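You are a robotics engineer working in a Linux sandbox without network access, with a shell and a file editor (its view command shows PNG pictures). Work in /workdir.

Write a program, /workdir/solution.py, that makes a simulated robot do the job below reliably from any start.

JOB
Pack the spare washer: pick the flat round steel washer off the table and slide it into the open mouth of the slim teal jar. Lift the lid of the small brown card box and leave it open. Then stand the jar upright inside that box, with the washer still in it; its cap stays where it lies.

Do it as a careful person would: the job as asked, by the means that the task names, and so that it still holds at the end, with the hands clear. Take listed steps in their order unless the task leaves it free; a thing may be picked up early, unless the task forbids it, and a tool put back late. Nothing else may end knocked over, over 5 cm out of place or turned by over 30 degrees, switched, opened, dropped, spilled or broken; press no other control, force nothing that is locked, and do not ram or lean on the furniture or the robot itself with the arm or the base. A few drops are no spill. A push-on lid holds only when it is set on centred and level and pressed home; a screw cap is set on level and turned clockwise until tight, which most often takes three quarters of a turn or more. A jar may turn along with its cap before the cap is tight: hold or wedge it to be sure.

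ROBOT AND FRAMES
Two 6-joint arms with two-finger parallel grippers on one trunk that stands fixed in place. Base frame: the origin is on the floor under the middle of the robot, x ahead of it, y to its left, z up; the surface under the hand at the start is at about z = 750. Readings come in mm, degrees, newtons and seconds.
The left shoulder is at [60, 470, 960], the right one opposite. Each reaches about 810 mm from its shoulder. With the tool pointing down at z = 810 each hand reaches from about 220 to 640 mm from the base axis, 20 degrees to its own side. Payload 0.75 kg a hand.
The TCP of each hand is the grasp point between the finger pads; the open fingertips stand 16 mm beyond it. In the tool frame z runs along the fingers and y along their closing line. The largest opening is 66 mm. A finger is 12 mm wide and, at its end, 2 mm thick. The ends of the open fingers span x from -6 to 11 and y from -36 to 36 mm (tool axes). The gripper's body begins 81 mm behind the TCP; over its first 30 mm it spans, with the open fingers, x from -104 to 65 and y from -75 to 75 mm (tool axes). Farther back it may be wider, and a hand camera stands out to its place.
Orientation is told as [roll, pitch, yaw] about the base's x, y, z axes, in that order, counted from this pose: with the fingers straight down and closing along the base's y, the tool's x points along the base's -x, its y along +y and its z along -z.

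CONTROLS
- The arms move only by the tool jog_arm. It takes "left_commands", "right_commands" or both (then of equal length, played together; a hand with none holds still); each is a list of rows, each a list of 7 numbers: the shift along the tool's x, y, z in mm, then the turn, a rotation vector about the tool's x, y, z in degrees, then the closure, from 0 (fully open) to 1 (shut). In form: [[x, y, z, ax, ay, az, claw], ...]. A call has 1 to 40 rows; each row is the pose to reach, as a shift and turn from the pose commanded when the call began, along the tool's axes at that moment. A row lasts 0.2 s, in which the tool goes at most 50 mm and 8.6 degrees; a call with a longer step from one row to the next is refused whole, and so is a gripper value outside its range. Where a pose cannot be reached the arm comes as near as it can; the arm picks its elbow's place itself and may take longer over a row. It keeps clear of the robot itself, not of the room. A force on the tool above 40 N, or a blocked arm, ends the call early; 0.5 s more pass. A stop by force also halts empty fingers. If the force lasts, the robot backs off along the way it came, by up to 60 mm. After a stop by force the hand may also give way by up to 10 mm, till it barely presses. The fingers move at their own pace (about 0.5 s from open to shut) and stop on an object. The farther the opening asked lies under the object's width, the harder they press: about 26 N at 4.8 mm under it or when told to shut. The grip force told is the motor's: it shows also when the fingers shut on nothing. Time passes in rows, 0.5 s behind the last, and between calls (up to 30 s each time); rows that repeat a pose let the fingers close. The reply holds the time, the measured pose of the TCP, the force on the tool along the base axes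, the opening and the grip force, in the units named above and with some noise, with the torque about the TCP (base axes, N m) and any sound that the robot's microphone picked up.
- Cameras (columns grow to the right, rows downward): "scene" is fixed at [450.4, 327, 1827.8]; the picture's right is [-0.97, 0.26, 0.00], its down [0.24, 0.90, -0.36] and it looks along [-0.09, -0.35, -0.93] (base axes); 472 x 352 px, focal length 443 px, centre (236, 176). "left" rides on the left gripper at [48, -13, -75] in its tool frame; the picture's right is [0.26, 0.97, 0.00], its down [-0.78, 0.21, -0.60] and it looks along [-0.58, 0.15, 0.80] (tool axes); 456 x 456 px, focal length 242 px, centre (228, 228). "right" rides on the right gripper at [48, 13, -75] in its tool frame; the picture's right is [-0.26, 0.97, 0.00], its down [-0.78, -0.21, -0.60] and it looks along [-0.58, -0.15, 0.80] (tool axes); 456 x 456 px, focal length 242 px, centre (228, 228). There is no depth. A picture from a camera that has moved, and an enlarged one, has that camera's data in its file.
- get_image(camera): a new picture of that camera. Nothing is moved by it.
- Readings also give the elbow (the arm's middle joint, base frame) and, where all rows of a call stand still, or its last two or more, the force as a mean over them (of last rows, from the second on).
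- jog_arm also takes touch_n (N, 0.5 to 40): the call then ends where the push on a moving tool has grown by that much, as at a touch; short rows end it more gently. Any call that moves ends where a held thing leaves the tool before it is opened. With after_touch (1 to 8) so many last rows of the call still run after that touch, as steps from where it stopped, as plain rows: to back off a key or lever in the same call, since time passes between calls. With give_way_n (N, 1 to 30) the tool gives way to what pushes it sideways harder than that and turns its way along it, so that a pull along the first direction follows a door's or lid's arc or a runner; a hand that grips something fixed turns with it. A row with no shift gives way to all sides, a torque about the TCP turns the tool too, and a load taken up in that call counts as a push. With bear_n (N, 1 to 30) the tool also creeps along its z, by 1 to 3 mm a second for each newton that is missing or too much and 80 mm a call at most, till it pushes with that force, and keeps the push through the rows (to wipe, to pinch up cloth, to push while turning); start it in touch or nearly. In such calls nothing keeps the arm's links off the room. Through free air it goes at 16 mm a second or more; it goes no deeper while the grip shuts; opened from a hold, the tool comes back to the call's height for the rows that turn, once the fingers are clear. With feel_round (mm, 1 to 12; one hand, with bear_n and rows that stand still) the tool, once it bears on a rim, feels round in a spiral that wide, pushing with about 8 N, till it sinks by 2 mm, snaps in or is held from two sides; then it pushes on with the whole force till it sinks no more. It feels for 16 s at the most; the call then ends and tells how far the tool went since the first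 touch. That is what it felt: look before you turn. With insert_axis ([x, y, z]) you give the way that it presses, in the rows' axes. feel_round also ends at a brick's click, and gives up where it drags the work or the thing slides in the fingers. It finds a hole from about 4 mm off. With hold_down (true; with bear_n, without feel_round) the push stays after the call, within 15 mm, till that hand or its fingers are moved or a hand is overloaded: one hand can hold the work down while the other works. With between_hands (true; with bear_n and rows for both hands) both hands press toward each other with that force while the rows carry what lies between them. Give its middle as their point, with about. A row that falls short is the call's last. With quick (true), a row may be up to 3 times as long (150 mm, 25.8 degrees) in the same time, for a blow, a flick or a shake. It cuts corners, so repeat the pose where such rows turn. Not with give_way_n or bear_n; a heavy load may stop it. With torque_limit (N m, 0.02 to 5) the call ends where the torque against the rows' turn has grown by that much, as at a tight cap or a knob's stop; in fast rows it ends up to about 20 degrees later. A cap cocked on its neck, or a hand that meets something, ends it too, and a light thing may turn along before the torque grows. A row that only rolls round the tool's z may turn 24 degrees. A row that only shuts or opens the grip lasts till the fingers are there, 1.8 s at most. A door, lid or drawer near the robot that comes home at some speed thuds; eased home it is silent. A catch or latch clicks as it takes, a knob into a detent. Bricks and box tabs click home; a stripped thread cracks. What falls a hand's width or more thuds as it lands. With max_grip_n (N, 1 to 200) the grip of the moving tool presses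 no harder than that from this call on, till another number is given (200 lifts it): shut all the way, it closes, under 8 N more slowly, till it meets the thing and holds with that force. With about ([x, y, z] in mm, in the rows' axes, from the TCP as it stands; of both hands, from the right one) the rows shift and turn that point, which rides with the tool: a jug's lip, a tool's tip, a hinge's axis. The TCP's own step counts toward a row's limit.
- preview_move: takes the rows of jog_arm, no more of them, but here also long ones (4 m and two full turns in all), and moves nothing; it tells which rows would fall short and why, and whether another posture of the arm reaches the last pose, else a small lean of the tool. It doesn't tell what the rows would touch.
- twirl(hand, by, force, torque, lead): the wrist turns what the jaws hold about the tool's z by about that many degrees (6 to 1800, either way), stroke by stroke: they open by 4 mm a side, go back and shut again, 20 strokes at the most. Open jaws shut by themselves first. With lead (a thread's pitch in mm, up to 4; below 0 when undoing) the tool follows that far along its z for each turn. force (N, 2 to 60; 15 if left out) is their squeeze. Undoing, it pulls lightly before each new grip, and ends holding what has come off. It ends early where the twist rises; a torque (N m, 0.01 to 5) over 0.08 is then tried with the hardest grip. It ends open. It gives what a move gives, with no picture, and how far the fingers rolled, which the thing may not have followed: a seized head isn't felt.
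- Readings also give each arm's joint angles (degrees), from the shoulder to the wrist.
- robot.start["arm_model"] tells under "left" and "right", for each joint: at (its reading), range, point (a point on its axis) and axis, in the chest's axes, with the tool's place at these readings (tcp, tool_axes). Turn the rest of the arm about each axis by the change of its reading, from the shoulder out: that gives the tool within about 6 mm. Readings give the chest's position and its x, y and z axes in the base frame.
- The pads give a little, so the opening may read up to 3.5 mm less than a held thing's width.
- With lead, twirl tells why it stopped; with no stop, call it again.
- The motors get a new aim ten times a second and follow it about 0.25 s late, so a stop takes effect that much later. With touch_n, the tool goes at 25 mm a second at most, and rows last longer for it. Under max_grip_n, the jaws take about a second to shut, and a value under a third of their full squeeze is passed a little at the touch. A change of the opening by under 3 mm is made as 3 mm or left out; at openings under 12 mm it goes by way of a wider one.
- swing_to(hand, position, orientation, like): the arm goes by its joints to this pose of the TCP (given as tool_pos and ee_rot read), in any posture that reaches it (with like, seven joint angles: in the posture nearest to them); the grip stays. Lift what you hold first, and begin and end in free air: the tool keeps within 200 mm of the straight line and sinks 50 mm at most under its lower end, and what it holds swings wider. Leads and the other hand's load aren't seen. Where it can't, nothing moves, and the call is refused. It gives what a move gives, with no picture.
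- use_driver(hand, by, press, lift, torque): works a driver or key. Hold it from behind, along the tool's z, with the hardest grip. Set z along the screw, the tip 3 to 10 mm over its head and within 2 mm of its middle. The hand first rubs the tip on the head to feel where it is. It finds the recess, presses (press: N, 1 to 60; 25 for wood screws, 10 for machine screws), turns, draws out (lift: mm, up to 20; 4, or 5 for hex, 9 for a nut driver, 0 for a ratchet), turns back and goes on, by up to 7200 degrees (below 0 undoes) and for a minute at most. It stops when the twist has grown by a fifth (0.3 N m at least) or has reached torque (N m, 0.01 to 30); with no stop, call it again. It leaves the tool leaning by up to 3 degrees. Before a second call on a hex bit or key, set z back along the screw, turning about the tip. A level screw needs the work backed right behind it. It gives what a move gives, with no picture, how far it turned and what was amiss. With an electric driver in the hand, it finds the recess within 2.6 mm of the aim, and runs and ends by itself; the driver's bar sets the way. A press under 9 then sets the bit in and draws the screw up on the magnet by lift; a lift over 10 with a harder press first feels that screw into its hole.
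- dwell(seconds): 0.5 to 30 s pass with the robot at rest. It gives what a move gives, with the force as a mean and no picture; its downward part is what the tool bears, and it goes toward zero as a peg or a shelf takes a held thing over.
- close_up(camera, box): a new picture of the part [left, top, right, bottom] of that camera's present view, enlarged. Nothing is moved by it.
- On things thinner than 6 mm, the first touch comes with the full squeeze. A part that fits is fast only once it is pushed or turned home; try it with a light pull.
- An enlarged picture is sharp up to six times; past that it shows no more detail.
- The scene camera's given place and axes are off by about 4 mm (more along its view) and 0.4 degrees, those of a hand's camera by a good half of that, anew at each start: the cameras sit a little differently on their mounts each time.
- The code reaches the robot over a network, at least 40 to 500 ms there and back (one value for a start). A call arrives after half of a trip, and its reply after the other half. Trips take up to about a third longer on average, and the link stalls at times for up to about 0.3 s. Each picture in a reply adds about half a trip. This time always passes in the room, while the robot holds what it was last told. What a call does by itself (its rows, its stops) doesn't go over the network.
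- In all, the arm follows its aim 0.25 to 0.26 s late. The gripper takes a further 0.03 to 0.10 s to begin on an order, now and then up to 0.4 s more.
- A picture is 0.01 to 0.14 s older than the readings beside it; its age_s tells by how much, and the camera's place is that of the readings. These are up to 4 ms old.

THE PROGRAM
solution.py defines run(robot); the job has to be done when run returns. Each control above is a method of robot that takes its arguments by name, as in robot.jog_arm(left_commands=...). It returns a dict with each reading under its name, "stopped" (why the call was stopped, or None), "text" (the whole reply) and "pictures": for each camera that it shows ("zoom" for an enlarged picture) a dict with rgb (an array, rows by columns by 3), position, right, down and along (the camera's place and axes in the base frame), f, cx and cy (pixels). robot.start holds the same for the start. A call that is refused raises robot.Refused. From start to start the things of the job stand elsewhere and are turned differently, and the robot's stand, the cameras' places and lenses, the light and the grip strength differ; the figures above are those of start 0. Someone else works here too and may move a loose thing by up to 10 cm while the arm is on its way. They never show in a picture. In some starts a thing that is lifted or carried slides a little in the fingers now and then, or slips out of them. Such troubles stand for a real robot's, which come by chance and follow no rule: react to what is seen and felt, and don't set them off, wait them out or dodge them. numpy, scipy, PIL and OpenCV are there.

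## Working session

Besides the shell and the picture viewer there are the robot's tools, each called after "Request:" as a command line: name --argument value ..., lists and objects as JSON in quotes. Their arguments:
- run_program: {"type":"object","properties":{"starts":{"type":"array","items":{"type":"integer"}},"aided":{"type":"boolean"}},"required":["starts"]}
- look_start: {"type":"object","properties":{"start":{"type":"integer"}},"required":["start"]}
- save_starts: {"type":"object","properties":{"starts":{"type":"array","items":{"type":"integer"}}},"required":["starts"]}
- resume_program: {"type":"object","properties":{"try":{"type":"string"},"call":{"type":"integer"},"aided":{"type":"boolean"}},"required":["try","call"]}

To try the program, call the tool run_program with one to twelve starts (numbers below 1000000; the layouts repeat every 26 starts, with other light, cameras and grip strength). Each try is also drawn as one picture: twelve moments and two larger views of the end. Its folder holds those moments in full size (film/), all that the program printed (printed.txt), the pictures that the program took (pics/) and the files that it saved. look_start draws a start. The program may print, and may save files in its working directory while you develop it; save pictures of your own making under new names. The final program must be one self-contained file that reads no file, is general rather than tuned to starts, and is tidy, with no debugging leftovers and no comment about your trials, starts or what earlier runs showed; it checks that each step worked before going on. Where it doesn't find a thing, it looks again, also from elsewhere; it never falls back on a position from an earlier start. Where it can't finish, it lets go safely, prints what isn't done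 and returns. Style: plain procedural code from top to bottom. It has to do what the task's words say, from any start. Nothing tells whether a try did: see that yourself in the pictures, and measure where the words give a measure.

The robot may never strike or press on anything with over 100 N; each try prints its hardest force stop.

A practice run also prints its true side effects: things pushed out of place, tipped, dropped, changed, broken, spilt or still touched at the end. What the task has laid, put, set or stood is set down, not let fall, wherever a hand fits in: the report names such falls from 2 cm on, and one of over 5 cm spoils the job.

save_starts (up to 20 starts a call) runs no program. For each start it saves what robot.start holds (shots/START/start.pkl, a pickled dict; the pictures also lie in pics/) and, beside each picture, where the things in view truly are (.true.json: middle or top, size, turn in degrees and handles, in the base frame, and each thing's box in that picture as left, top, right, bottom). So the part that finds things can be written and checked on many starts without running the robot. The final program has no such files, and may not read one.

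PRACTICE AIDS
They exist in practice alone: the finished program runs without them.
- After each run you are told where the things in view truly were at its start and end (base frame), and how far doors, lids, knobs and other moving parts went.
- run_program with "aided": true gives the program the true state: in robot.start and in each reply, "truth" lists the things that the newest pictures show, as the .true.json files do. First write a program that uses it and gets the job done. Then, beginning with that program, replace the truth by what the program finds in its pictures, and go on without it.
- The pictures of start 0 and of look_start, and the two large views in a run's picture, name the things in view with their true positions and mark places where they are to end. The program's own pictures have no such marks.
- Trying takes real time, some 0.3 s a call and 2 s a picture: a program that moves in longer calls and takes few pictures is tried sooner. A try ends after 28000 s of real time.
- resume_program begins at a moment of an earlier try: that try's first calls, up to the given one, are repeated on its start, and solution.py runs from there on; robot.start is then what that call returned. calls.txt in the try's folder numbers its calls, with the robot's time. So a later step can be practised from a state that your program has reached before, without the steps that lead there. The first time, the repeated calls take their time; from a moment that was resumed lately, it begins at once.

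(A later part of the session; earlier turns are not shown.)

```bash
cd /workdir; mkdir -p dev; cat > dev/list.py <<'E'
import pickle, json, numpy as np
for s in range(40):
    d=pickle.load(open(f'shots/{s}/start.pkl','rb'))
    T={}
    for c in ['scene','left','right']:
        for t in json.load(open(f'shots/{s}/pics/000_{c}.true.json'))['things']:
            T.setdefault(t['name'],t)
    print(s, 'L',d['left_tool_pos'],'R',d['right_tool_pos'], 'chest',d['chest position'], 'cam', d['pictures']['scene']['position'], d['pictures']['scene']['rgb'].shape, d['pictures']['scene']['f'], d['pictures']['left']['f'], d['pictures']['left']['rgb'].shape)
    for n,t in T.items():
        print('    ',{k:v for k,v in t.items() if k not in('box',)})
E
python3 dev/list.py
```

```text
0 L [297.0, 193.7, 1131.2] R [283.4, -65.2, 1130.1] chest [0.1, -0.0, 959.9] cam [ 450.4  327.  1827.8] (352, 472, 3) 443.2 242.5 (456, 456, 3)
     {'name': 'washer', 'centre': [277.0, -200.0, 751.0], 'size': [24.0, 24.0, 3.0], 'yaw': -108.0, 'tilt': 0, 'foot_top_z': [750.0, 753.0]}
     {'name': 'teal jar', 'top': [357.0, 175.0, 754.0], 'size': [44.0, 44.0], 'yaw': 87.0}
     {'name': 'bolt box lid', 'centre': [658.0, 157.0, 801.0], 'handles': [[621.0, 161.0, 801.0]], 'moves': 'turns', 'axis': [0.13, 0.99, 0.0], 'pivot': [698.0, 151.0, 800.0], 'now': -0.0, 'shut_open': [0.0, 130.0]}
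     {'name': 'teal ribbed jar', 'centre': [357.0, 175.0, 847.0], 'size': [64.0, 64.0, 195.0], 'yaw': 87.0, 'tilt': 0, 'foot_top_z': [750.0, 945.0]}
     {'name': 'spares box', 'top': [662.0, 156.0, 754.0], 'size': [106.0, 66.0], 'yaw': -98.0}
1 L [299.8, 190.6, 1131.3] R [300.4, -469.6, 1157.3] chest [-0.1, -0.0, 959.9] cam [ 245.7 -120.  1942.6] (352, 472, 3) 444.2 242.5 (456, 456, 3)
     {'name': 'washer', 'centre': [555.0, -142.0, 751.0], 'size': [24.0, 24.0, 3.0], 'yaw': 112.0, 'tilt': 0, 'foot_top_z': [750.0, 753.0]}
     {'name': 'bolt box lid', 'centre': [651.0, 269.0, 801.0], 'handles': [[614.0, 268.0, 801.0]], 'moves': 'turns', 'axis': [-0.02, 1.0, 0.0], 'pivot': [691.0, 270.0, 800.0], 'now': -0.0, 'shut_open': [0.0, 130.0]}
     {'name': 'teal ribbed jar', 'centre': [450.0, 74.0, 847.0], 'size': [64.0, 64.0, 195.0], 'yaw': -41.0, 'tilt': 0, 'foot_top_z': [750.0, 945.0]}
2 L [361.6, 392.0, 1132.0] R [300.1, -470.0, 1157.4] chest [-0.1, -0.2, 960.0] cam [ 497.3  215.8 1907.8] (352, 472, 3) 427.6 242.5 (456, 456, 3)
     {'name': 'washer', 'centre': [400.0, -43.0, 751.0], 'size': [24.0, 24.0, 3.0], 'yaw': -11.0, 'tilt': 0, 'foot_top_z': [750.0, 753.0]}
     {'name': 'teal jar', 'top': [377.0, 153.0, 754.0], 'size': [44.0, 44.0], 'yaw': -127.0}
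     {'name': 'bolt box lid', 'centre': [529.0, 310.0, 801.0], 'handles': [[543.0, 276.0, 801.0]], 'moves': 'turns', 'axis': [-0.93, -0.36, 0.0], 'pivot': [515.0, 348.0, 800.0], 'now': -0.0, 'shut_open': [0.0, 130.0]}
     {'name': 'teal ribbed jar', 'centre': [377.0, 153.0, 847.0], 'size': [64.0, 64.0, 195.0], 'yaw': -127.0, 'tilt': 0, 'foot_top_z': [750.0, 945.0]}
     {'name': 'spares box', 'top': [528.0, 314.0, 754.0], 'size': [106.0, 66.0], 'yaw': 21.0}
     {'name': 'bolt box', 'centre': [528.0, 314.0, 775.0], 'size': [112.0, 72.0, 50.0], 'yaw': 21.0, 'tilt': 0, 'foot_top_z': [750.0, 800.0]}
3 L [306.3, 286.0, 1132.1] R [300.0, -469.8, 1157.7] chest [-0.0, -0.1, 959.9] cam [ 623.6  -30.5 1953.7] (352, 472, 3) 402.4 242.5 (456, 456, 3)
     {'name': 'washer', 'centre': [310.0, -155.0, 751.0], 'size': [24.0, 24.0, 3.0], 'yaw': 127.0, 'tilt': 0, 'foot_top_z': [750.0, 753.0]}
     {'name': 'bolt box lid', 'centre': [564.0, 327.0, 801.0], 'handles': [[530.0, 314.0, 801.0]], 'moves': 'turns', 'axis': [-0.35, 0.94, 0.0], 'pivot': [602.0, 341.0, 800.0], 'now': -0.0, 'shut_open': [0.0, 130.0]}
     {'name': 'teal ribbed jar', 'centre': [394.0, 164.0, 847.0], 'size': [64.0, 64.0, 195.0], 'yaw': -78.0, 'tilt': 0, 'foot_top_z': [750.0, 945.0]}
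     {'name': 'spares box', 'top': [568.0, 328.0, 754.0], 'size': [106.0, 66.0], 'yaw': -70.0}
     {'name': 'bolt box', 'centre': [568.0, 328.0, 775.0], 'size': [112.0, 72.0, 50.0], 'yaw': -70.0, 'tilt': 0, 'foot_top_z': [750.0, 800.0]}
4 L [307.2, 176.8, 1131.4] R [284.8, -56.8, 1130.1] chest [0.0, 0.1, 960.1] cam [ 386.7 -278.4 2121.3] (352, 472, 3) 483.6 242.5 (456, 456, 3)
     {'name': 'washer', 'centre': [431.0, -151.0, 751.0], 'size': [24.0, 24.0, 3.0], 'yaw': -139.0, 'tilt': 0, 'foot_top_z': [750.0, 753.0]}
     {'name': 'teal jar', 'top': [338.0, -63.0, 754.0], 'size': [44.0, 44.0], 'yaw': -92.0}
     {'name': 'bolt box lid', 'centre': [476.0, 162.0, 801.0], 'handles': [[498.0, 132.0, 801.0]], 'moves': 'turns', 'axis': [-0.81, -0.59, 0.0], 'pivot': [453.0, 194.0, 800.0], 'now': -0.0, 'shut_open': [0.0, 130.0]}
     {'name': 'teal ribbed jar', 'centre': [338.0, -63.0, 847.0], 'size': [64.0, 64.0, 195.0], 'yaw': -92.0, 'tilt': 0, 'foot_top_z': [750.0, 945.0]}
     {'name': 'spares box', 'top': [474.0, 165.0, 754.0], 'size': [106.0, 66.0], 'yaw': 36.0}
     {'name': 'bolt box', 'centre': [474.0, 165.0, 775.0], 'size': [112.0, 72.0, 50.0], 'yaw': 36.0, 'tilt': 0, 'foot_top_z': [750.0, 800.0]}
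5 L [270.5, 228.3, 1166.6] R [300.2, -469.8, 1157.6] chest [0.2, -0.1, 960.1] cam [ 576.8  -65.4 1904.2] (352, 472, 3) 392.7 242.5 (456, 456, 3)
     {'name': 'washer', 'centre': [263.0, -149.0, 751.0], 'size': [24.0, 24.0, 3.0], 'yaw': 37.0, 'tilt': 0, 'foot_top_z': [750.0, 753.0]}
     {'name': 'bolt box lid', 'centre': [482.0, 258.0, 801.0], 'handles': [[496.0, 224.0, 801.0]], 'moves': 'turns', 'axis': [-0.93, -0.36, 0.0], 'pivot': [468.0, 296.0, 800.0], 'now': -0.0, 'shut_open': [0.0, 130.0]}
     {'name': 'teal ribbed jar', 'centre': [361.0, 114.0, 847.0], 'size': [64.0, 64.0, 195.0], 'yaw': -144.0, 'tilt': 0, 'foot_top_z': [750.0, 945.0]}
     {'name': 'spares box', 'top': [481.0, 262.0, 754.0], 'size': [106.0, 66.0], 'yaw': 21.0}
6 L [276.3, 222.9, 1131.6] R [299.9, -470.0, 1157.3] chest [0.0, -0.0, 960.0] cam [ 471.2   95.8 1920. ] (352, 472, 3) 395.0 242.5 (456, 456, 3)
     {'name': 'washer', 'centre': [316.0, -213.0, 751.0], 'size': [24.0, 24.0, 3.0], 'yaw': 92.0, 'tilt': 0, 'foot_top_z': [750.0, 753.0]}
     {'name': 'teal jar', 'top': [380.0, 78.0, 754.0], 'size': [44.0, 44.0], 'yaw': -106.0}
     {'name': 'bolt box lid', 'centre': [536.0, 255.0, 801.0], 'handles': [[520.0, 288.0, 801.0]], 'moves': 'turns', 'axis': [0.9, 0.44, 0.0], 'pivot': [554.0, 219.0, 800.0], 'now': -0.0, 'shut_open': [0.0, 130.0]}
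     {'name': 'teal ribbed jar', 'centre': [380.0, 78.0, 847.0], 'size': [64.0, 64.0, 195.0], 'yaw': -106.0, 'tilt': 0, 'foot_top_z': [750.0, 945.0]}
     {'name': 'spares box', 'top': [538.0, 251.0, 754.0], 'size': [106.0, 66.0], 'yaw': -154.0}
7 L [309.1, 174.2, 1131.2] R [300.1, -469.7, 1157.4] chest [-0.2, 0.0, 960.0] cam [ 355.5  -68.8 1909.4] (352, 472, 3) 483.6 242.5 (456, 456, 3)
     {'name': 'washer', 'centre': [452.0, -290.0, 751.0], 'size': [24.0, 24.0, 3.0], 'yaw': 132.0, 'tilt': 0, 'foot_top_z': [750.0, 753.0]}
     {'name': 'bolt box lid', 'centre': [597.0, 199.0, 801.0], 'handles': [[596.0, 236.0, 801.0]], 'moves': 'turns', 'axis': [1.0, 0.02, 0.0], 'pivot': [598.0, 159.0, 800.0], 'now': -0.0, 'shut_open': [0.0, 130.0]}
     {'name': 'teal ribbed jar', 'centre': [434.0, 119.0, 847.0], 'size': [64.0, 64.0, 195.0], 'yaw': 61.0, 'tilt': 0, 'foot_top_z': [750.0, 945.0]}
     {'name': 'spares box', 'top': [597.0, 195.0, 754.0], 'size': [106.0, 66.0], 'yaw': -179.0}
8 L [275.1, 93.5, 1131.5] R [269.7, -106.3, 1130.5] chest [0.0, 0.1, 960.0] cam [ 357.2 -360.7 2170.8] (352, 472, 3) 483.6 242.5 (456, 456, 3)
     {'name': 'washer', 'centre': [264.0, -332.0, 751.0], 'size': [24.0, 24.0, 3.0], 'yaw': -29.0, 'tilt': 0, 'foot_top_z': [750.0, 753.0]}
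     {'name': 'bolt box lid', 'centre': [458.0, 102.0, 801.0], 'handles': [[493.0, 91.0, 801.0]], 'moves': 'turns', 'axis': [-0.29, -0.96, 0.0], 'pivot': [420.0, 113.0, 800.0], 'now': -0.0, 'shut_open': [0.0, 130.0]}
     {'name': 'teal ribbed jar', 'centre': [463.0, -74.0, 847.0], 'size': [64.0, 64.0, 195.0], 'yaw': 155.0, 'tilt': 0, 'foot_top_z': [750.0, 945.0]}
     {'name': 'spares box', 'top': [454.0, 103.0, 754.0], 'size': [106.0, 66.0], 'yaw': 73.0}
     {'name': 'bolt box', 'centre': [454.0, 103.0, 775.0], 'size': [112.0, 72.0, 50.0], 'yaw': 73.0, 'tilt': 0, 'foot_top_z': [750.0, 800.0]}
9 L [307.4, 284.6, 1132.1] R [300.2, -470.7, 1157.5] chest [-0.2, -0.1, 960.1] cam [ 740.4  149.4 1917.1] (352, 472, 3) 371.5 242.5 (456, 456, 3)
     {'name': 'washer', 'centre': [373.0, -139.0, 751.0], 'size': [24.0, 24.0, 3.0], 'yaw': 23.0, 'tilt': 0, 'foot_top_z': [750.0, 753.0]}
     {'name': 'bolt box lid', 'centre': [594.0, 374.0, 801.0], 'handles': [[580.0, 408.0, 801.0]], 'moves': 'turns', 'axis': [0.93, 0.37, 0.0], 'pivot': [608.0, 337.0, 800.0], 'now': -0.0, 'shut_open': [0.0, 130.0]}
     {'name': 'teal ribbed jar', 'centre': [459.0, 135.0, 847.0], 'size': [64.0, 64.0, 195.0], 'yaw': 17.0, 'tilt': 0, 'foot_top_z': [750.0, 945.0]}
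     {'name': 'spares box', 'top': [595.0, 370.0, 754.0], 'size': [106.0, 66.0], 'yaw': -158.0}
10 L [283.1, 213.2, 1130.8] R [282.9, -67.2, 1130.3] chest [0.1, -0.0, 960.1] cam [ 462.7  172.6 2189.8] (352, 472, 3) 483.6 242.5 (456, 456, 3)
     {'name': 'washer', 'centre': [476.0, -170.0, 751.0], 'size': [24.0, 24.0, 3.0], 'yaw': 74.0, 'tilt': 0, 'foot_top_z': [750.0, 753.0]}
     {'name': 'teal jar', 'top': [327.0, 74.0, 754.0], 'size': [44.0, 44.0], 'yaw': 55.0}
     {'name': 'bolt box lid', 'centre': [566.0, 194.0, 801.0], 'handles': [[535.0, 216.0, 801.0]], 'moves': 'turns', 'axis': [0.58, 0.82, 0.0], 'pivot': [598.0, 171.0, 800.0], 'now': -0.0, 'shut_open': [0.0, 130.0]}
     {'name': 'teal ribbed jar', 'centre': [327.0, 74.0, 847.0], 'size': [64.0, 64.0, 195.0], 'yaw': 55.0, 'tilt': 0, 'foot_top_z': [750.0, 945.0]}
     {'name': 'spares box', 'top': [569.0, 192.0, 754.0], 'size': [106.0, 66.0], 'yaw': -125.0}
11 L [313.2, 408.1, 1132.7] R [300.3, -470.5, 1157.5] chest [0.1, 0.2, 959.9] cam [ 126.9   88.2 1928.7] (352, 472, 3) 437.9 242.5 (456, 456, 3)
     {'name': 'washer', 'centre': [371.0, -264.0, 751.0], 'size': [24.0, 24.0, 3.0], 'yaw': 119.0, 'tilt': 0, 'foot_top_z': [750.0, 753.0]}
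     {'name': 'bolt box lid', 'centre': [504.0, 324.0, 801.0], 'handles': [[540.0, 332.0, 801.0]], 'moves': 'turns', 'axis': [0.23, -0.97, 0.0], 'pivot': [465.0, 315.0, 800.0], 'now': -0.0, 'shut_open': [0.0, 130.0]}
     {'name': 'teal ribbed jar', 'centre': [395.0, 193.0, 847.0], 'size': [64.0, 64.0, 195.0], 'yaw': -147.0, 'tilt': 0, 'foot_top_z': [750.0, 945.0]}
     {'name': 'spares box', 'top': [500.0, 323.0, 754.0], 'size': [106.0, 66.0], 'yaw': 103.0}
     {'name': 'bolt box', 'centre': [500.0, 323.0, 775.0], 'size': [112.0, 72.0, 50.0], 'yaw': 103.0, 'tilt': 0, 'foot_top_z': [750.0, 800.0]}
12 L [288.4, 206.7, 1153.7] R [300.1, -469.6, 1157.0] chest [-0.1, 0.0, 960.0] cam [ 190.6   49.7 2271. ] (352, 472, 3) 483.6 242.5 (456, 456, 3)
     {'name': 'washer', 'centre': [464.0, -126.0, 751.0], 'size': [24.0, 24.0, 3.0], 'yaw': 160.0, 'tilt': 0, 'foot_top_z': [750.0, 753.0]}
     {'name': 'teal jar', 'top': [353.0, 2.0, 754.0], 'size': [44.0, 44.0], 'yaw': 102.0}
     {'name': 'bolt box lid', 'centre': [668.0, 216.0, 801.0], 'handles': [[685.0, 248.0, 801.0]], 'moves': 'turns', 'axis': [0.88, -0.47, 0.0], 'pivot': [649.0, 180.0, 800.0], 'now': -0.0, 'shut_open': [0.0, 130.0]}
     {'name': 'teal ribbed jar', 'centre': [353.0, 2.0, 847.0], 'size': [64.0, 64.0, 195.0], 'yaw': 102.0, 'tilt': 0, 'foot_top_z': [750.0, 945.0]}
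     {'name': 'spares box', 'top': [666.0, 212.0, 754.0], 'size': [106.0, 66.0], 'yaw': 152.0}
13 L [315.6, 275.9, 1131.9] R [283.1, -65.0, 1130.2] chest [0.0, -0.1, 959.9] cam [ 508.   242.1 1798.4] (352, 472, 3) 483.6 242.5 (456, 456, 3)
     {'name': 'washer', 'centre': [422.0, -133.0, 751.0], 'size': [24.0, 24.0, 3.0], 'yaw': -156.0, 'tilt': 0, 'foot_top_z': [750.0, 753.0]}
     {'name': 'teal jar', 'top': [431.0, 158.0, 754.0], 'size': [44.0, 44.0], 'yaw': 131.0}
     {'name': 'bolt box lid', 'centre': [603.0, 179.0, 801.0], 'handles': [[588.0, 212.0, 801.0]], 'moves': 'turns', 'axis': [0.91, 0.42, 0.0], 'pivot': [620.0, 142.0, 800.0], 'now': -0.0, 'shut_open': [0.0, 130.0]}
     {'name': 'teal ribbed jar', 'centre': [431.0, 158.0, 847.0], 'size': [64.0, 64.0, 195.0], 'yaw': 131.0, 'tilt': 0, 'foot_top_z': [750.0, 945.0]}
     {'name': 'spares box', 'top': [605.0, 175.0, 754.0], 'size': [106.0, 66.0], 'yaw': -155.0}
14 L [258.6, 131.3, 1160.0] R [270.8, -103.3, 1130.9] chest [-0.1, 0.0, 960.0] cam [ 353.6 -135.4 1776.4] (352, 472, 3) 483.6 242.5 (456, 456, 3)
     {'name': 'washer', 'centre': [368.0, -142.0, 751.0], 'size': [24.0, 24.0, 3.0], 'yaw': -161.0, 'tilt': 0, 'foot_top_z': [750.0, 753.0]}
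     {'name': 'teal jar', 'top': [418.0, -55.0, 754.0], 'size': [44.0, 44.0], 'yaw': -98.0}
     {'name': 'bolt box lid', 'centre': [455.0, 142.0, 801.0], 'handles': [[482.0, 117.0, 801.0]], 'moves': 'turns', 'axis': [-0.68, -0.73, 0.0], 'pivot': [426.0, 170.0, 800.0], 'now': -0.0, 'shut_open': [0.0, 130.0]}
     {'name': 'teal ribbed jar', 'centre': [418.0, -55.0, 847.0], 'size': [64.0, 64.0, 195.0], 'yaw': -98.0, 'tilt': 0, 'foot_top_z': [750.0, 945.0]}
     {'name': 'spares box', 'top': [452.0, 145.0, 754.0], 'size': [106.0, 66.0], 'yaw': 47.0}
     {'name': 'bolt box', 'centre': [452.0, 145.0, 775.0], 'size': [112.0, 72.0, 50.0], 'yaw': 47.0, 'tilt': 0, 'foot_top_z': [750.0, 800.0]}
15 L [297.7, 193.2, 1131.7] R [285.5, -49.8, 1129.5] chest [0.0, -0.2, 960.1] cam [ 544.7 -212.5 1837. ] (352, 472, 3) 430.7 242.5 (456, 456, 3)
     {'name': 'washer', 'centre': [502.0, -281.0, 751.0], 'size': [24.0, 24.0, 3.0], 'yaw': -131.0, 'tilt': 0, 'foot_top_z': [750.0, 753.0]}
     {'name': 'bolt box lid', 'centre': [486.0, 220.0, 801.0], 'handles': [[462.0, 191.0, 801.0]], 'moves': 'turns', 'axis': [-0.78, 0.63, 0.0], 'pivot': [511.0, 251.0, 800.0], 'now': -0.0, 'shut_open': [0.0, 130.0]}
     {'name': 'teal ribbed jar', 'centre': [396.0, -4.0, 847.0], 'size': [64.0, 64.0, 195.0], 'yaw': -44.0, 'tilt': 0, 'foot_top_z': [750.0, 945.0]}
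     {'name': 'spares box', 'top': [488.0, 223.0, 754.0], 'size': [106.0, 66.0], 'yaw': -39.0}
     {'name': 'bolt box', 'centre': [488.0, 223.0, 775.0], 'size': [112.0, 72.0, 50.0], 'yaw': -39.0, 'tilt': 0, 'foot_top_z': [750.0, 800.0]}
16 L [279.5, 218.7, 1132.2] R [284.5, -60.4, 1130.3] chest [-0.1, -0.1, 960.0] cam [ 556.8 -201.  1860.9] (352, 472, 3) 435.5 242.5 (456, 456, 3)
     {'name': 'washer', 'centre': [446.0, -258.0, 751.0], 'size': [24.0, 24.0, 3.0], 'yaw': -172.0, 'tilt': 0, 'foot_top_z': [750.0, 753.0]}
     {'name': 'teal jar', 'top': [352.0, -74.0, 754.0], 'size': [44.0, 44.0], 'yaw': -175.0}
     {'name': 'bolt box lid', 'centre': [514.0, 340.0, 801.0], 'handles': [[481.0, 323.0, 801.0]], 'moves': 'turns', 'axis': [-0.46, 0.89, 0.0], 'pivot': [549.0, 359.0, 800.0], 'now': -0.0, 'shut_open': [0.0, 130.0]}
     {'name': 'teal ribbed jar', 'centre': [352.0, -74.0, 847.0], 'size': [64.0, 64.0, 195.0], 'yaw': -175.0, 'tilt': 0, 'foot_top_z': [750.0, 945.0]}
17 L [288.7, 205.8, 1131.6] R [300.1, -470.1, 1157.7] chest [0.0, 0.1, 959.9] cam [ 595.3  -65.9 1957.1] (352, 472, 3) 386.5 242.5 (456, 456, 3)
     {'name': 'washer', 'centre': [384.0, -260.0, 751.0], 'size': [24.0, 24.0, 3.0], 'yaw': 19.0, 'tilt': 0, 'foot_top_z': [750.0, 753.0]}
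     {'name': 'teal jar', 'top': [511.0, -45.0, 754.0], 'size': [44.0, 44.0], 'yaw': 85.0}
     {'name': 'bolt box lid', 'centre': [693.0, 268.0, 801.0], 'handles': [[673.0, 300.0, 801.0]], 'moves': 'turns', 'axis': [0.84, 0.54, 0.0], 'pivot': [714.0, 235.0, 800.0], 'now': -0.0, 'shut_open': [0.0, 130.0]}
     {'name': 'teal ribbed jar', 'centre': [511.0, -45.0, 847.0], 'size': [64.0, 64.0, 195.0], 'yaw': 85.0, 'tilt': 0, 'foot_top_z': [750.0, 945.0]}
< truncated lines 105-132 >
...6.0, 801.0], 'handles': [[380.0, 25.0, 801.0]], 'moves': 'turns', 'axis': [-0.02, 1.0, 0.0], 'pivot': [457.0, 27.0, 800.0], 'now': -0.0, 'shut_open': [0.0, 130.0]}
     {'name': 'teal ribbed jar', 'centre': [258.0, -54.0, 847.0], 'size': [64.0, 64.0, 195.0], 'yaw': 26.0, 'tilt': 0, 'foot_top_z': [750.0, 945.0]}
     {'name': 'spares box', 'top': [421.0, 26.0, 754.0], 'size': [106.0, 66.0], 'yaw': -89.0}
     {'name': 'bolt box', 'centre': [421.0, 26.0, 775.0], 'size': [112.0, 72.0, 50.0], 'yaw': -89.0, 'tilt': 0, 'foot_top_z': [750.0, 800.0]}
23 L [300.8, 188.2, 1154.9] R [284.6, -59.1, 1130.5] chest [0.1, -0.0, 959.9] cam [ 494.4 -105.6 1832.5] (352, 472, 3) 473.5 242.5 (456, 456, 3)
     {'name': 'washer', 'centre': [519.0, -227.0, 751.0], 'size': [24.0, 24.0, 3.0], 'yaw': 90.0, 'tilt': 0, 'foot_top_z': [750.0, 753.0]}
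     {'name': 'teal jar', 'top': [450.0, 0.0, 754.0], 'size': [44.0, 44.0], 'yaw': 55.0}
     {'name': 'bolt box lid', 'centre': [490.0, 193.0, 801.0], 'handles': [[467.0, 164.0, 801.0]], 'moves': 'turns', 'axis': [-0.77, 0.64, 0.0], 'pivot': [516.0, 224.0, 800.0], 'now': -0.0, 'shut_open': [0.0, 130.0]}
     {'name': 'teal ribbed jar', 'centre': [450.0, 0.0, 847.0], 'size': [64.0, 64.0, 195.0], 'yaw': 55.0, 'tilt': 0, 'foot_top_z': [750.0, 945.0]}
     {'name': 'spares box', 'top': [493.0, 196.0, 754.0], 'size': [106.0, 66.0], 'yaw': -40.0}
     {'name': 'bolt box', 'centre': [493.0, 196.0, 775.0], 'size': [112.0, 72.0, 50.0], 'yaw': -40.0, 'tilt': 0, 'foot_top_z': [750.0, 800.0]}
24 L [276.4, 222.1, 1131.4] R [283.8, -63.0, 1130.2] chest [0.1, -0.1, 959.9] cam [ 543.7 -183.4 1867.2] (352, 472, 3) 387.9 242.5 (456, 456, 3)
     {'name': 'washer', 'centre': [575.0, -256.0, 751.0], 'size': [24.0, 24.0, 3.0], 'yaw': 136.0, 'tilt': 0, 'foot_top_z': [750.0, 753.0]}
     {'name': 'bolt box lid', 'centre': [625.0, 259.0, 801.0], 'handles': [[594.0, 279.0, 801.0]], 'moves': 'turns', 'axis': [0.55, 0.84, 0.0], 'pivot': [658.0, 237.0, 800.0], 'now': -0.0, 'shut_open': [0.0, 130.0]}
     {'name': 'teal ribbed jar', 'centre': [387.0, 57.0, 847.0], 'size': [64.0, 64.0, 195.0], 'yaw': -55.0, 'tilt': 0, 'foot_top_z': [750.0, 945.0]}
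25 L [290.0, 203.5, 1132.1] R [300.2, -470.6, 1157.2] chest [-0.0, -0.1, 960.0] cam [ 568.7  -77.3 1903.3] (352, 472, 3) 431.7 242.5 (456, 456, 3)
     {'name': 'washer', 'centre': [497.0, -258.0, 751.0], 'size': [24.0, 24.0, 3.0], 'yaw': 134.0, 'tilt': 0, 'foot_top_z': [750.0, 753.0]}
     {'name': 'bolt box lid', 'centre': [451.0, 238.0, 801.0], 'handles': [[415.0, 230.0, 801.0]], 'moves': 'turns', 'axis': [-0.22, 0.97, 0.0], 'pivot': [490.0, 247.0, 800.0], 'now': -0.0, 'shut_open': [0.0, 130.0]}
     {'name': 'teal ribbed jar', 'centre': [454.0, 78.0, 847.0], 'size': [64.0, 64.0, 195.0], 'yaw': 16.0, 'tilt': 0, 'foot_top_z': [750.0, 945.0]}
     {'name': 'spares box', 'top': [455.0, 239.0, 754.0], 'size': [106.0, 66.0], 'yaw': -77.0}
     {'name': 'bolt box', 'centre': [455.0, 239.0, 775.0], 'size': [112.0, 72.0, 50.0], 'yaw': -77.0, 'tilt': 0, 'foot_top_z': [750.0, 800.0]}
26 L [294.5, 197.5, 1131.6] R [285.9, -52.6, 1130.2] chest [-0.2, -0.0, 960.0] cam [ 608.3   36.2 2227.2] (352, 472, 3) 483.6 242.5 (456, 456, 3)
     {'name': 'washer', 'centre': [277.0, -200.0, 751.0], 'size': [24.0, 24.0, 3.0], 'yaw': -108.0, 'tilt': 0, 'foot_top_z': [750.0, 753.0]}
     {'name': 'bolt box lid', 'centre': [658.0, 157.0, 801.0], 'handles': [[621.0, 161.0, 801.0]], 'moves': 'turns', 'axis': [0.13, 0.99, 0.0], 'pivot': [698.0, 151.0, 800.0], 'now': -0.0, 'shut_open': [0.0, 130.0]}
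     {'name': 'teal ribbed jar', 'centre': [357.0, 175.0, 847.0], 'size': [64.0, 64.0, 195.0], 'yaw': 87.0, 'tilt': 0, 'foot_top_z': [750.0, 945.0]}
     {'name': 'spares box', 'top': [662.0, 156.0, 754.0], 'size': [106.0, 66.0], 'yaw': -98.0}
27 L [316.7, 274.9, 1131.8] R [300.4, -469.7, 1157.3] chest [-0.0, 0.1, 959.9] cam [ 615.1  154.  1923.5] (352, 472, 3) 380.9 242.5 (456, 456, 3)
     {'name': 'washer', 'centre': [555.0, -142.0, 751.0], 'size': [24.0, 24.0, 3.0], 'yaw': 112.0, 'tilt': 0, 'foot_top_z': [750.0, 753.0]}
     {'name': 'bolt box lid', 'centre': [651.0, 269.0, 801.0], 'handles': [[614.0, 268.0, 801.0]], 'moves': 'turns', 'axis': [-0.02, 1.0, 0.0], 'pivot': [691.0, 270.0, 800.0], 'now': -0.0, 'shut_open': [0.0, 130.0]}
     {'name': 'teal ribbed jar', 'centre': [450.0, 74.0, 847.0], 'size': [64.0, 64.0, 195.0], 'yaw': -41.0, 'tilt': 0, 'foot_top_z': [750.0, 945.0]}
     {'name': 'spares box', 'top': [655.0, 269.0, 754.0], 'size': [106.0, 66.0], 'yaw': -89.0}
28 L [251.4, 335.5, 1209.5] R [299.9, -470.0, 1157.4] chest [0.1, -0.1, 960.1] cam [ 603.1  190.  1901.9] (352, 472, 3) 452.8 242.5 (456, 456, 3)
     {'name': 'washer', 'centre': [400.0, -43.0, 751.0], 'size': [24.0, 24.0, 3.0], 'yaw': -11.0, 'tilt': 0, 'foot_top_z': [750.0, 753.0]}
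     {'name': 'bolt box lid', 'centre': [529.0, 310.0, 801.0], 'handles': [[543.0, 276.0, 801.0]], 'moves': 'turns', 'axis': [-0.93, -0.36, 0.0], 'pivot': [515.0, 348.0, 800.0], 'now': -0.0, 'shut_open': [0.0, 130.0]}
     {'name': 'teal ribbed jar', 'centre': [377.0, 153.0, 847.0], 'size': [64.0, 64.0, 195.0], 'yaw': -127.0, 'tilt': 0, 'foot_top_z': [750.0, 945.0]}
     {'name': 'spares box', 'top': [528.0, 314.0, 754.0], 'size': [106.0, 66.0], 'yaw': 21.0}
29 L [358.3, 426.5, 1132.4] R [300.0, -469.7, 1157.8] chest [-0.0, -0.1, 959.9] cam [ 378.1 -134.9 1970.4] (352, 472, 3) 483.6 242.5 (456, 456, 3)
     {'name': 'washer', 'centre': [310.0, -155.0, 751.0], 'size': [24.0, 24.0, 3.0], 'yaw': 127.0, 'tilt': 0, 'foot_top_z': [750.0, 753.0]}
     {'name': 'teal jar', 'top': [394.0, 164.0, 754.0], 'size': [44.0, 44.0], 'yaw': -78.0}
     {'name': 'bolt box lid', 'centre': [564.0, 327.0, 801.0], 'handles': [[530.0, 314.0, 801.0]], 'moves': 'turns', 'axis': [-0.35, 0.94, 0.0], 'pivot': [602.0, 341.0, 800.0], 'now': -0.0, 'shut_open': [0.0, 130.0]}
     {'name': 'teal ribbed jar', 'centre': [394.0, 164.0, 847.0], 'size': [64.0, 64.0, 195.0], 'yaw': -78.0, 'tilt': 0, 'foot_top_z': [750.0, 945.0]}
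     {'name': 'bolt box', 'centre': [568.0, 328.0, 775.0], 'size': [112.0, 72.0, 50.0], 'yaw': -70.0, 'tilt': 0, 'foot_top_z': [750.0, 800.0]}
     {'name': 'tumbler', 'centre': [500.0, 660.0, 796.0], 'size': [80.0, 78.0, 92.0], 'yaw': -90.0, 'tilt': 0, 'foot_top_z': [750.0, 842.0]}
30 L [287.5, 207.1, 1131.7] R [276.6, -88.5, 1130.4] chest [-0.1, 0.0, 959.9] cam [ 4.1630e+02 -1.0000e+00  1.8075e+03] (352, 472, 3) 483.6 242.5 (456, 456, 3)
     {'name': 'washer', 'centre': [431.0, -151.0, 751.0], 'size': [24.0, 24.0, 3.0], 'yaw': -139.0, 'tilt': 0, 'foot_top_z': [750.0, 753.0]}
     {'name': 'teal jar', 'top': [338.0, -63.0, 754.0], 'size': [44.0, 44.0], 'yaw': -93.0}
     {'name': 'bolt box lid', 'centre': [476.0, 162.0, 801.0], 'handles': [[498.0, 132.0, 801.0]], 'moves': 'turns', 'axis': [-0.81, -0.59, 0.0], 'pivot': [453.0, 194.0, 800.0], 'now': -0.0, 'shut_open': [0.0, 130.0]}
     {'name': 'teal ribbed jar', 'centre': [338.0, -63.0, 847.0], 'size': [64.0, 64.0, 195.0], 'yaw': -93.0, 'tilt': 0, 'foot_top_z': [750.0, 945.0]}
     {'name': 'spares box', 'top': [474.0, 165.0, 754.0], 'size': [106.0, 66.0], 'yaw': 36.0}
     {'name': 'bolt box', 'centre': [474.0, 165.0, 775.0], 'size': [112.0, 72.0, 50.0], 'yaw': 36.0, 'tilt': 0, 'foot_top_z': [750.0, 800.0]}
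31 L [350.2, 393.8, 1157.3] R [300.5, -469.9, 1157.5] chest [0.1, -0.1, 960.0] cam [ 248.1   48.9 1918.5] (352, 472, 3) 483.6 242.5 (456, 456, 3)
     {'name': 'washer', 'centre': [263.0, -149.0, 751.0], 'size': [24.0, 24.0, 3.0], 'yaw': 37.0, 'tilt': 0, 'foot_top_z': [750.0, 753.0]}
     {'name': 'teal jar', 'top': [361.0, 114.0, 754.0], 'size': [44.0, 44.0], 'yaw': -144.0}
     {'name': 'bolt box lid', 'centre': [482.0, 258.0, 801.0], 'handles': [[496.0, 224.0, 801.0]], 'moves': 'turns', 'axis': [-0.93, -0.36, 0.0], 'pivot': [468.0, 296.0, 800.0], 'now': -0.0, 'shut_open': [0.0, 130.0]}
     {'name': 'teal ribbed jar', 'centre': [361.0, 114.0, 847.0], 'size': [64.0, 64.0, 195.0], 'yaw': -144.0, 'tilt': 0, 'foot_top_z': [750.0, 945.0]}
     {'name': 'spares box', 'top': [481.0, 262.0, 754.0], 'size': [106.0, 66.0], 'yaw': 21.0}
     {'name': 'bolt box', 'centre': [481.0, 262.0, 775.0], 'size': [112.0, 72.0, 50.0], 'yaw': 21.0, 'tilt': 0, 'foot_top_z': [750.0, 800.0]}
32 L [281.0, 216.9, 1131.6] R [300.0, -469.9, 1157.6] chest [0.0, -0.0, 959.9] cam [ 552.9  -25.8 1921.7] (352, 472, 3) 399.8 242.5 (456, 456, 3)
     {'name': 'washer', 'centre': [316.0, -213.0, 751.0], 'size': [24.0, 24.0, 3.0], 'yaw': 92.0, 'tilt': 0, 'foot_top_z': [750.0, 753.0]}
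     {'name': 'bolt box lid', 'centre': [536.0, 255.0, 801.0], 'handles': [[520.0, 288.0, 801.0]], 'moves': 'turns', 'axis': [0.9, 0.44, 0.0], 'pivot': [554.0, 219.0, 800.0], 'now': -0.0, 'shut_open': [0.0, 130.0]}
     {'name': 'teal ribbed jar', 'centre': [380.0, 78.0, 847.0], 'size': [64.0, 64.0, 195.0], 'yaw': -106.0, 'tilt': 0, 'foot_top_z': [750.0, 945.0]}
     {'name': 'spares box', 'top': [538.0, 251.0, 754.0], 'size': [106.0, 66.0], 'yaw': -154.0}
33 L [275.8, 223.1, 1160.0] R [285.2, -57.0, 1130.3] chest [-0.1, -0.1, 960.1] cam [ 602.2  162.1 1821.6] (352, 472, 3) 391.9 242.5 (456, 456, 3)
     {'name': 'washer', 'centre': [452.0, -290.0, 751.0], 'size': [24.0, 24.0, 3.0], 'yaw': 132.0, 'tilt': 0, 'foot_top_z': [750.0, 753.0]}
     {'name': 'bolt box lid', 'centre': [597.0, 199.0, 801.0], 'handles': [[596.0, 236.0, 801.0]], 'moves': 'turns', 'axis': [1.0, 0.02, 0.0], 'pivot': [598.0, 159.0, 800.0], 'now': -0.0, 'shut_open': [0.0, 130.0]}
     {'name': 'teal ribbed jar', 'centre': [434.0, 119.0, 847.0], 'size': [64.0, 64.0, 195.0], 'yaw': 61.0, 'tilt': 0, 'foot_top_z': [750.0, 945.0]}
     {'name': 'spares box', 'top': [597.0, 195.0, 754.0], 'size': [106.0, 66.0], 'yaw': -179.0}
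34 L [273.9, 97.0, 1131.2] R [263.3, -122.1, 1130.9] chest [0.1, 0.0, 960.0] cam [ 338.1  -84.8 1851.8] (352, 472, 3) 456.0 242.5 (456, 456, 3)
     {'name': 'washer', 'centre': [264.0, -332.0, 751.0], 'size': [24.0, 24.0, 3.0], 'yaw': -29.0, 'tilt': 0, 'foot_top_z': [750.0, 753.0]}
     {'name': 'teal jar', 'top': [463.0, -74.0, 754.0], 'size': [44.0, 44.0], 'yaw': 155.0}
     {'name': 'bolt box lid', 'centre': [458.0, 102.0, 801.0], 'handles': [[493.0, 91.0, 801.0]], 'moves': 'turns', 'axis': [-0.29, -0.96, 0.0], 'pivot': [420.0, 113.0, 800.0], 'now': -0.0, 'shut_open': [0.0, 130.0]}
     {'name': 'teal ribbed jar', 'centre': [463.0, -74.0, 847.0], 'size': [64.0, 64.0, 195.0], 'yaw': 155.0, 'tilt': 0, 'foot_top_z': [750.0, 945.0]}
     {'name': 'spares box', 'top': [454.0, 103.0, 754.0], 'size': [106.0, 66.0], 'yaw': 73.0}
     {'name': 'bolt box', 'centre': [454.0, 103.0, 775.0], 'size': [112.0, 72.0, 50.0], 'yaw': 73.0, 'tilt': 0, 'foot_top_z': [750.0, 800.0]}
35 L [389.9, 448.0, 1131.8] R [300.1, -470.6, 1157.4] chest [0.1, 0.0, 960.2] cam [ 346.3   56.3 1980.4] (352, 472, 3) 342.7 242.5 (456, 456, 3)
     {'name': 'washer', 'centre': [373.0, -139.0, 751.0], 'size': [24.0, 24.0, 3.0], 'yaw': 23.0, 'tilt': 0, 'foot_top_z': [750.0, 753.0]}
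     {'name': 'teal jar', 'top': [459.0, 135.0, 754.0], 'size': [44.0, 44.0], 'yaw': 17.0}
     {'name': 'bolt box lid', 'centre': [594.0, 374.0, 801.0], 'handles': [[580.0, 408.0, 801.0]], 'moves': 'turns', 'axis': [0.93, 0.37, 0.0], 'pivot': [608.0, 337.0, 800.0], 'now': -0.0, 'shut_open': [0.0, 130.0]}
     {'name': 'teal ribbed jar', 'centre': [459.0, 135.0, 847.0], 'size': [64.0, 64.0, 195.0], 'yaw': 17.0, 'tilt': 0, 'foot_top_z': [750.0, 945.0]}
     {'name': 'spares box', 'top': [595.0, 370.0, 754.0], 'size': [106.0, 66.0], 'yaw': -158.0}
     {'name': 'bolt box', 'centre': [595.0, 370.0, 775.0], 'size': [112.0, 72.0, 50.0], 'yaw': -158.0, 'tilt': 0, 'foot_top_z': [750.0, 800.0]}
36 L [294.8, 196.3, 1130.9] R [284.6, -59.7, 1130.3] chest [-0.1, -0.2, 960.0] cam [ 409.1  -38.8 1851.2] (352, 472, 3) 390.1 242.5 (456, 456, 3)
     {'name': 'washer', 'centre': [476.0, -170.0, 751.0], 'size': [24.0, 24.0, 3.0], 'yaw': 74.0, 'tilt': 0, 'foot_top_z': [750.0, 753.0]}
     {'name': 'teal jar', 'top': [327.0, 74.0, 754.0], 'size': [44.0, 44.0], 'yaw': 55.0}
     {'name': 'bolt box lid', 'centre': [566.0, 194.0, 801.0], 'handles': [[536.0, 216.0, 801.0]], 'moves': 'turns', 'axis': [0.58, 0.82, 0.0], 'pivot': [598.0, 171.0, 800.0], 'now': -0.0, 'shut_open': [0.0, 130.0]}
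     {'name': 'teal ribbed jar', 'centre': [327.0, 74.0, 847.0], 'size': [64.0, 64.0, 195.0], 'yaw': 55.0, 'tilt': 0, 'foot_top_z': [750.0, 945.0]}
     {'name': 'spares box', 'top': [569.0, 192.0, 754.0], 'size': [106.0, 66.0], 'yaw': -125.0}
37 L [310.8, 321.6, 1184.2] R [300.4, -470.6, 1157.3] chest [0.1, -0.2, 959.9] cam [ 188.    -2.2 1960.2] (352, 472, 3) 483.6 242.5 (456, 456, 3)
     {'name': 'washer', 'centre': [371.0, -264.0, 751.0], 'size': [24.0, 24.0, 3.0], 'yaw': 119.0, 'tilt': 0, 'foot_top_z': [750.0, 753.0]}
     {'name': 'bolt box lid', 'centre': [504.0, 324.0, 801.0], 'handles': [[540.0, 332.0, 801.0]], 'moves': 'turns', 'axis': [0.23, -0.97, 0.0], 'pivot': [465.0, 315.0, 800.0], 'now': -0.0, 'shut_open': [0.0, 130.0]}
     {'name': 'teal ribbed jar', 'centre': [395.0, 193.0, 847.0], 'size': [64.0, 64.0, 195.0], 'yaw': -147.0, 'tilt': 0, 'foot_top_z': [750.0, 945.0]}
     {'name': 'spares box', 'top': [500.0, 323.0, 754.0], 'size': [106.0, 66.0], 'yaw': 103.0}
38 L [296.9, 194.6, 1131.6] R [300.2, -469.7, 1157.0] chest [-0.0, -0.1, 959.8] cam [ 295.4  -73.7 1941.9] (352, 472, 3) 464.8 242.5 (456, 456, 3)
     {'name': 'washer', 'centre': [464.0, -126.0, 751.0], 'size': [24.0, 24.0, 3.0], 'yaw': 160.0, 'tilt': 0, 'foot_top_z': [750.0, 753.0]}
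     {'name': 'teal jar', 'top': [353.0, 2.0, 754.0], 'size': [44.0, 44.0], 'yaw': 102.0}
     {'name': 'bolt box lid', 'centre': [668.0, 216.0, 801.0], 'handles': [[685.0, 248.0, 801.0]], 'moves': 'turns', 'axis': [0.88, -0.47, 0.0], 'pivot': [649.0, 180.0, 800.0], 'now': -0.0, 'shut_open': [0.0, 130.0]}
     {'name': 'teal ribbed jar', 'centre': [353.0, 2.0, 847.0], 'size': [64.0, 64.0, 195.0], 'yaw': 102.0, 'tilt': 0, 'foot_top_z': [750.0, 945.0]}
     {'name': 'spares box', 'top': [666.0, 212.0, 754.0], 'size': [106.0, 66.0], 'yaw': 152.0}
39 L [298.0, 192.7, 1131.4] R [300.3, -470.2, 1157.3] chest [-0.1, 0.0, 960.1] cam [ 581.1  -44.4 1896. ] (352, 472, 3) 396.6 242.5 (456, 456, 3)
     {'name': 'washer', 'centre': [422.0, -133.0, 751.0], 'size': [24.0, 24.0, 3.0], 'yaw': -156.0, 'tilt': 0, 'foot_top_z': [750.0, 753.0]}
     {'name': 'bolt box lid', 'centre': [603.0, 179.0, 801.0], 'handles': [[588.0, 212.0, 801.0]], 'moves': 'turns', 'axis': [0.91, 0.42, 0.0], 'pivot': [620.0, 142.0, 800.0], 'now': -0.0, 'shut_open': [0.0, 130.0]}
     {'name': 'teal ribbed jar', 'centre': [431.0, 158.0, 847.0], 'size': [64.0, 64.0, 195.0], 'yaw': 131.0, 'tilt': 0, 'foot_top_z': [750.0, 945.0]}
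     {'name': 'spares box', 'top': [605.0, 175.0, 754.0], 'size': [106.0, 66.0], 'yaw': -155.0}
```

```bash
cd /workdir; cat > dev/mont.py <<'E'
import sys, numpy as np
from PIL import Image, ImageDraw
def mont(files,out,cols,scale=1,labels=None):
    ims=[Image.open(f).convert('RGB') if isinstance(f,str) else Image.fromarray(f) for f in files]
    w=int(max(i.width for i in ims)*scale);h=int(max(i.height for i in ims)*scale)
    rows=(len(ims)+cols-1)//cols
    M=Image.new('RGB',(w*cols,h*rows))
    for k,i in enumerate(ims):
        i=i.resize((int(i.width*scale),int(i.height*scale)),Image.LANCZOS)
        ImageDraw.Draw(i).text((3,3),str(labels[k] if labels else k),fill=(255,255,0))
        M.paste(i,((k%cols)*w,(k//cols)*h))
    M.save(out)
if __name__=='__main__':
    mont(sys.argv[4:],sys.argv[1],int(sys.argv[2]),float(sys.argv[3]),[f.split('/')[-3]+'/'+f.split('/')[-1] if f.count('/')>1 else f for f in sys.argv[4:]])
E
python3 dev/mont.py dev/m1.png 4 1 shots/{0..11}/pics/000_scene.png; python3 dev/mont.py dev/m2.png 4 1 shots/{12..27}/pics/000_scene.png
```

```text
(no output)
```

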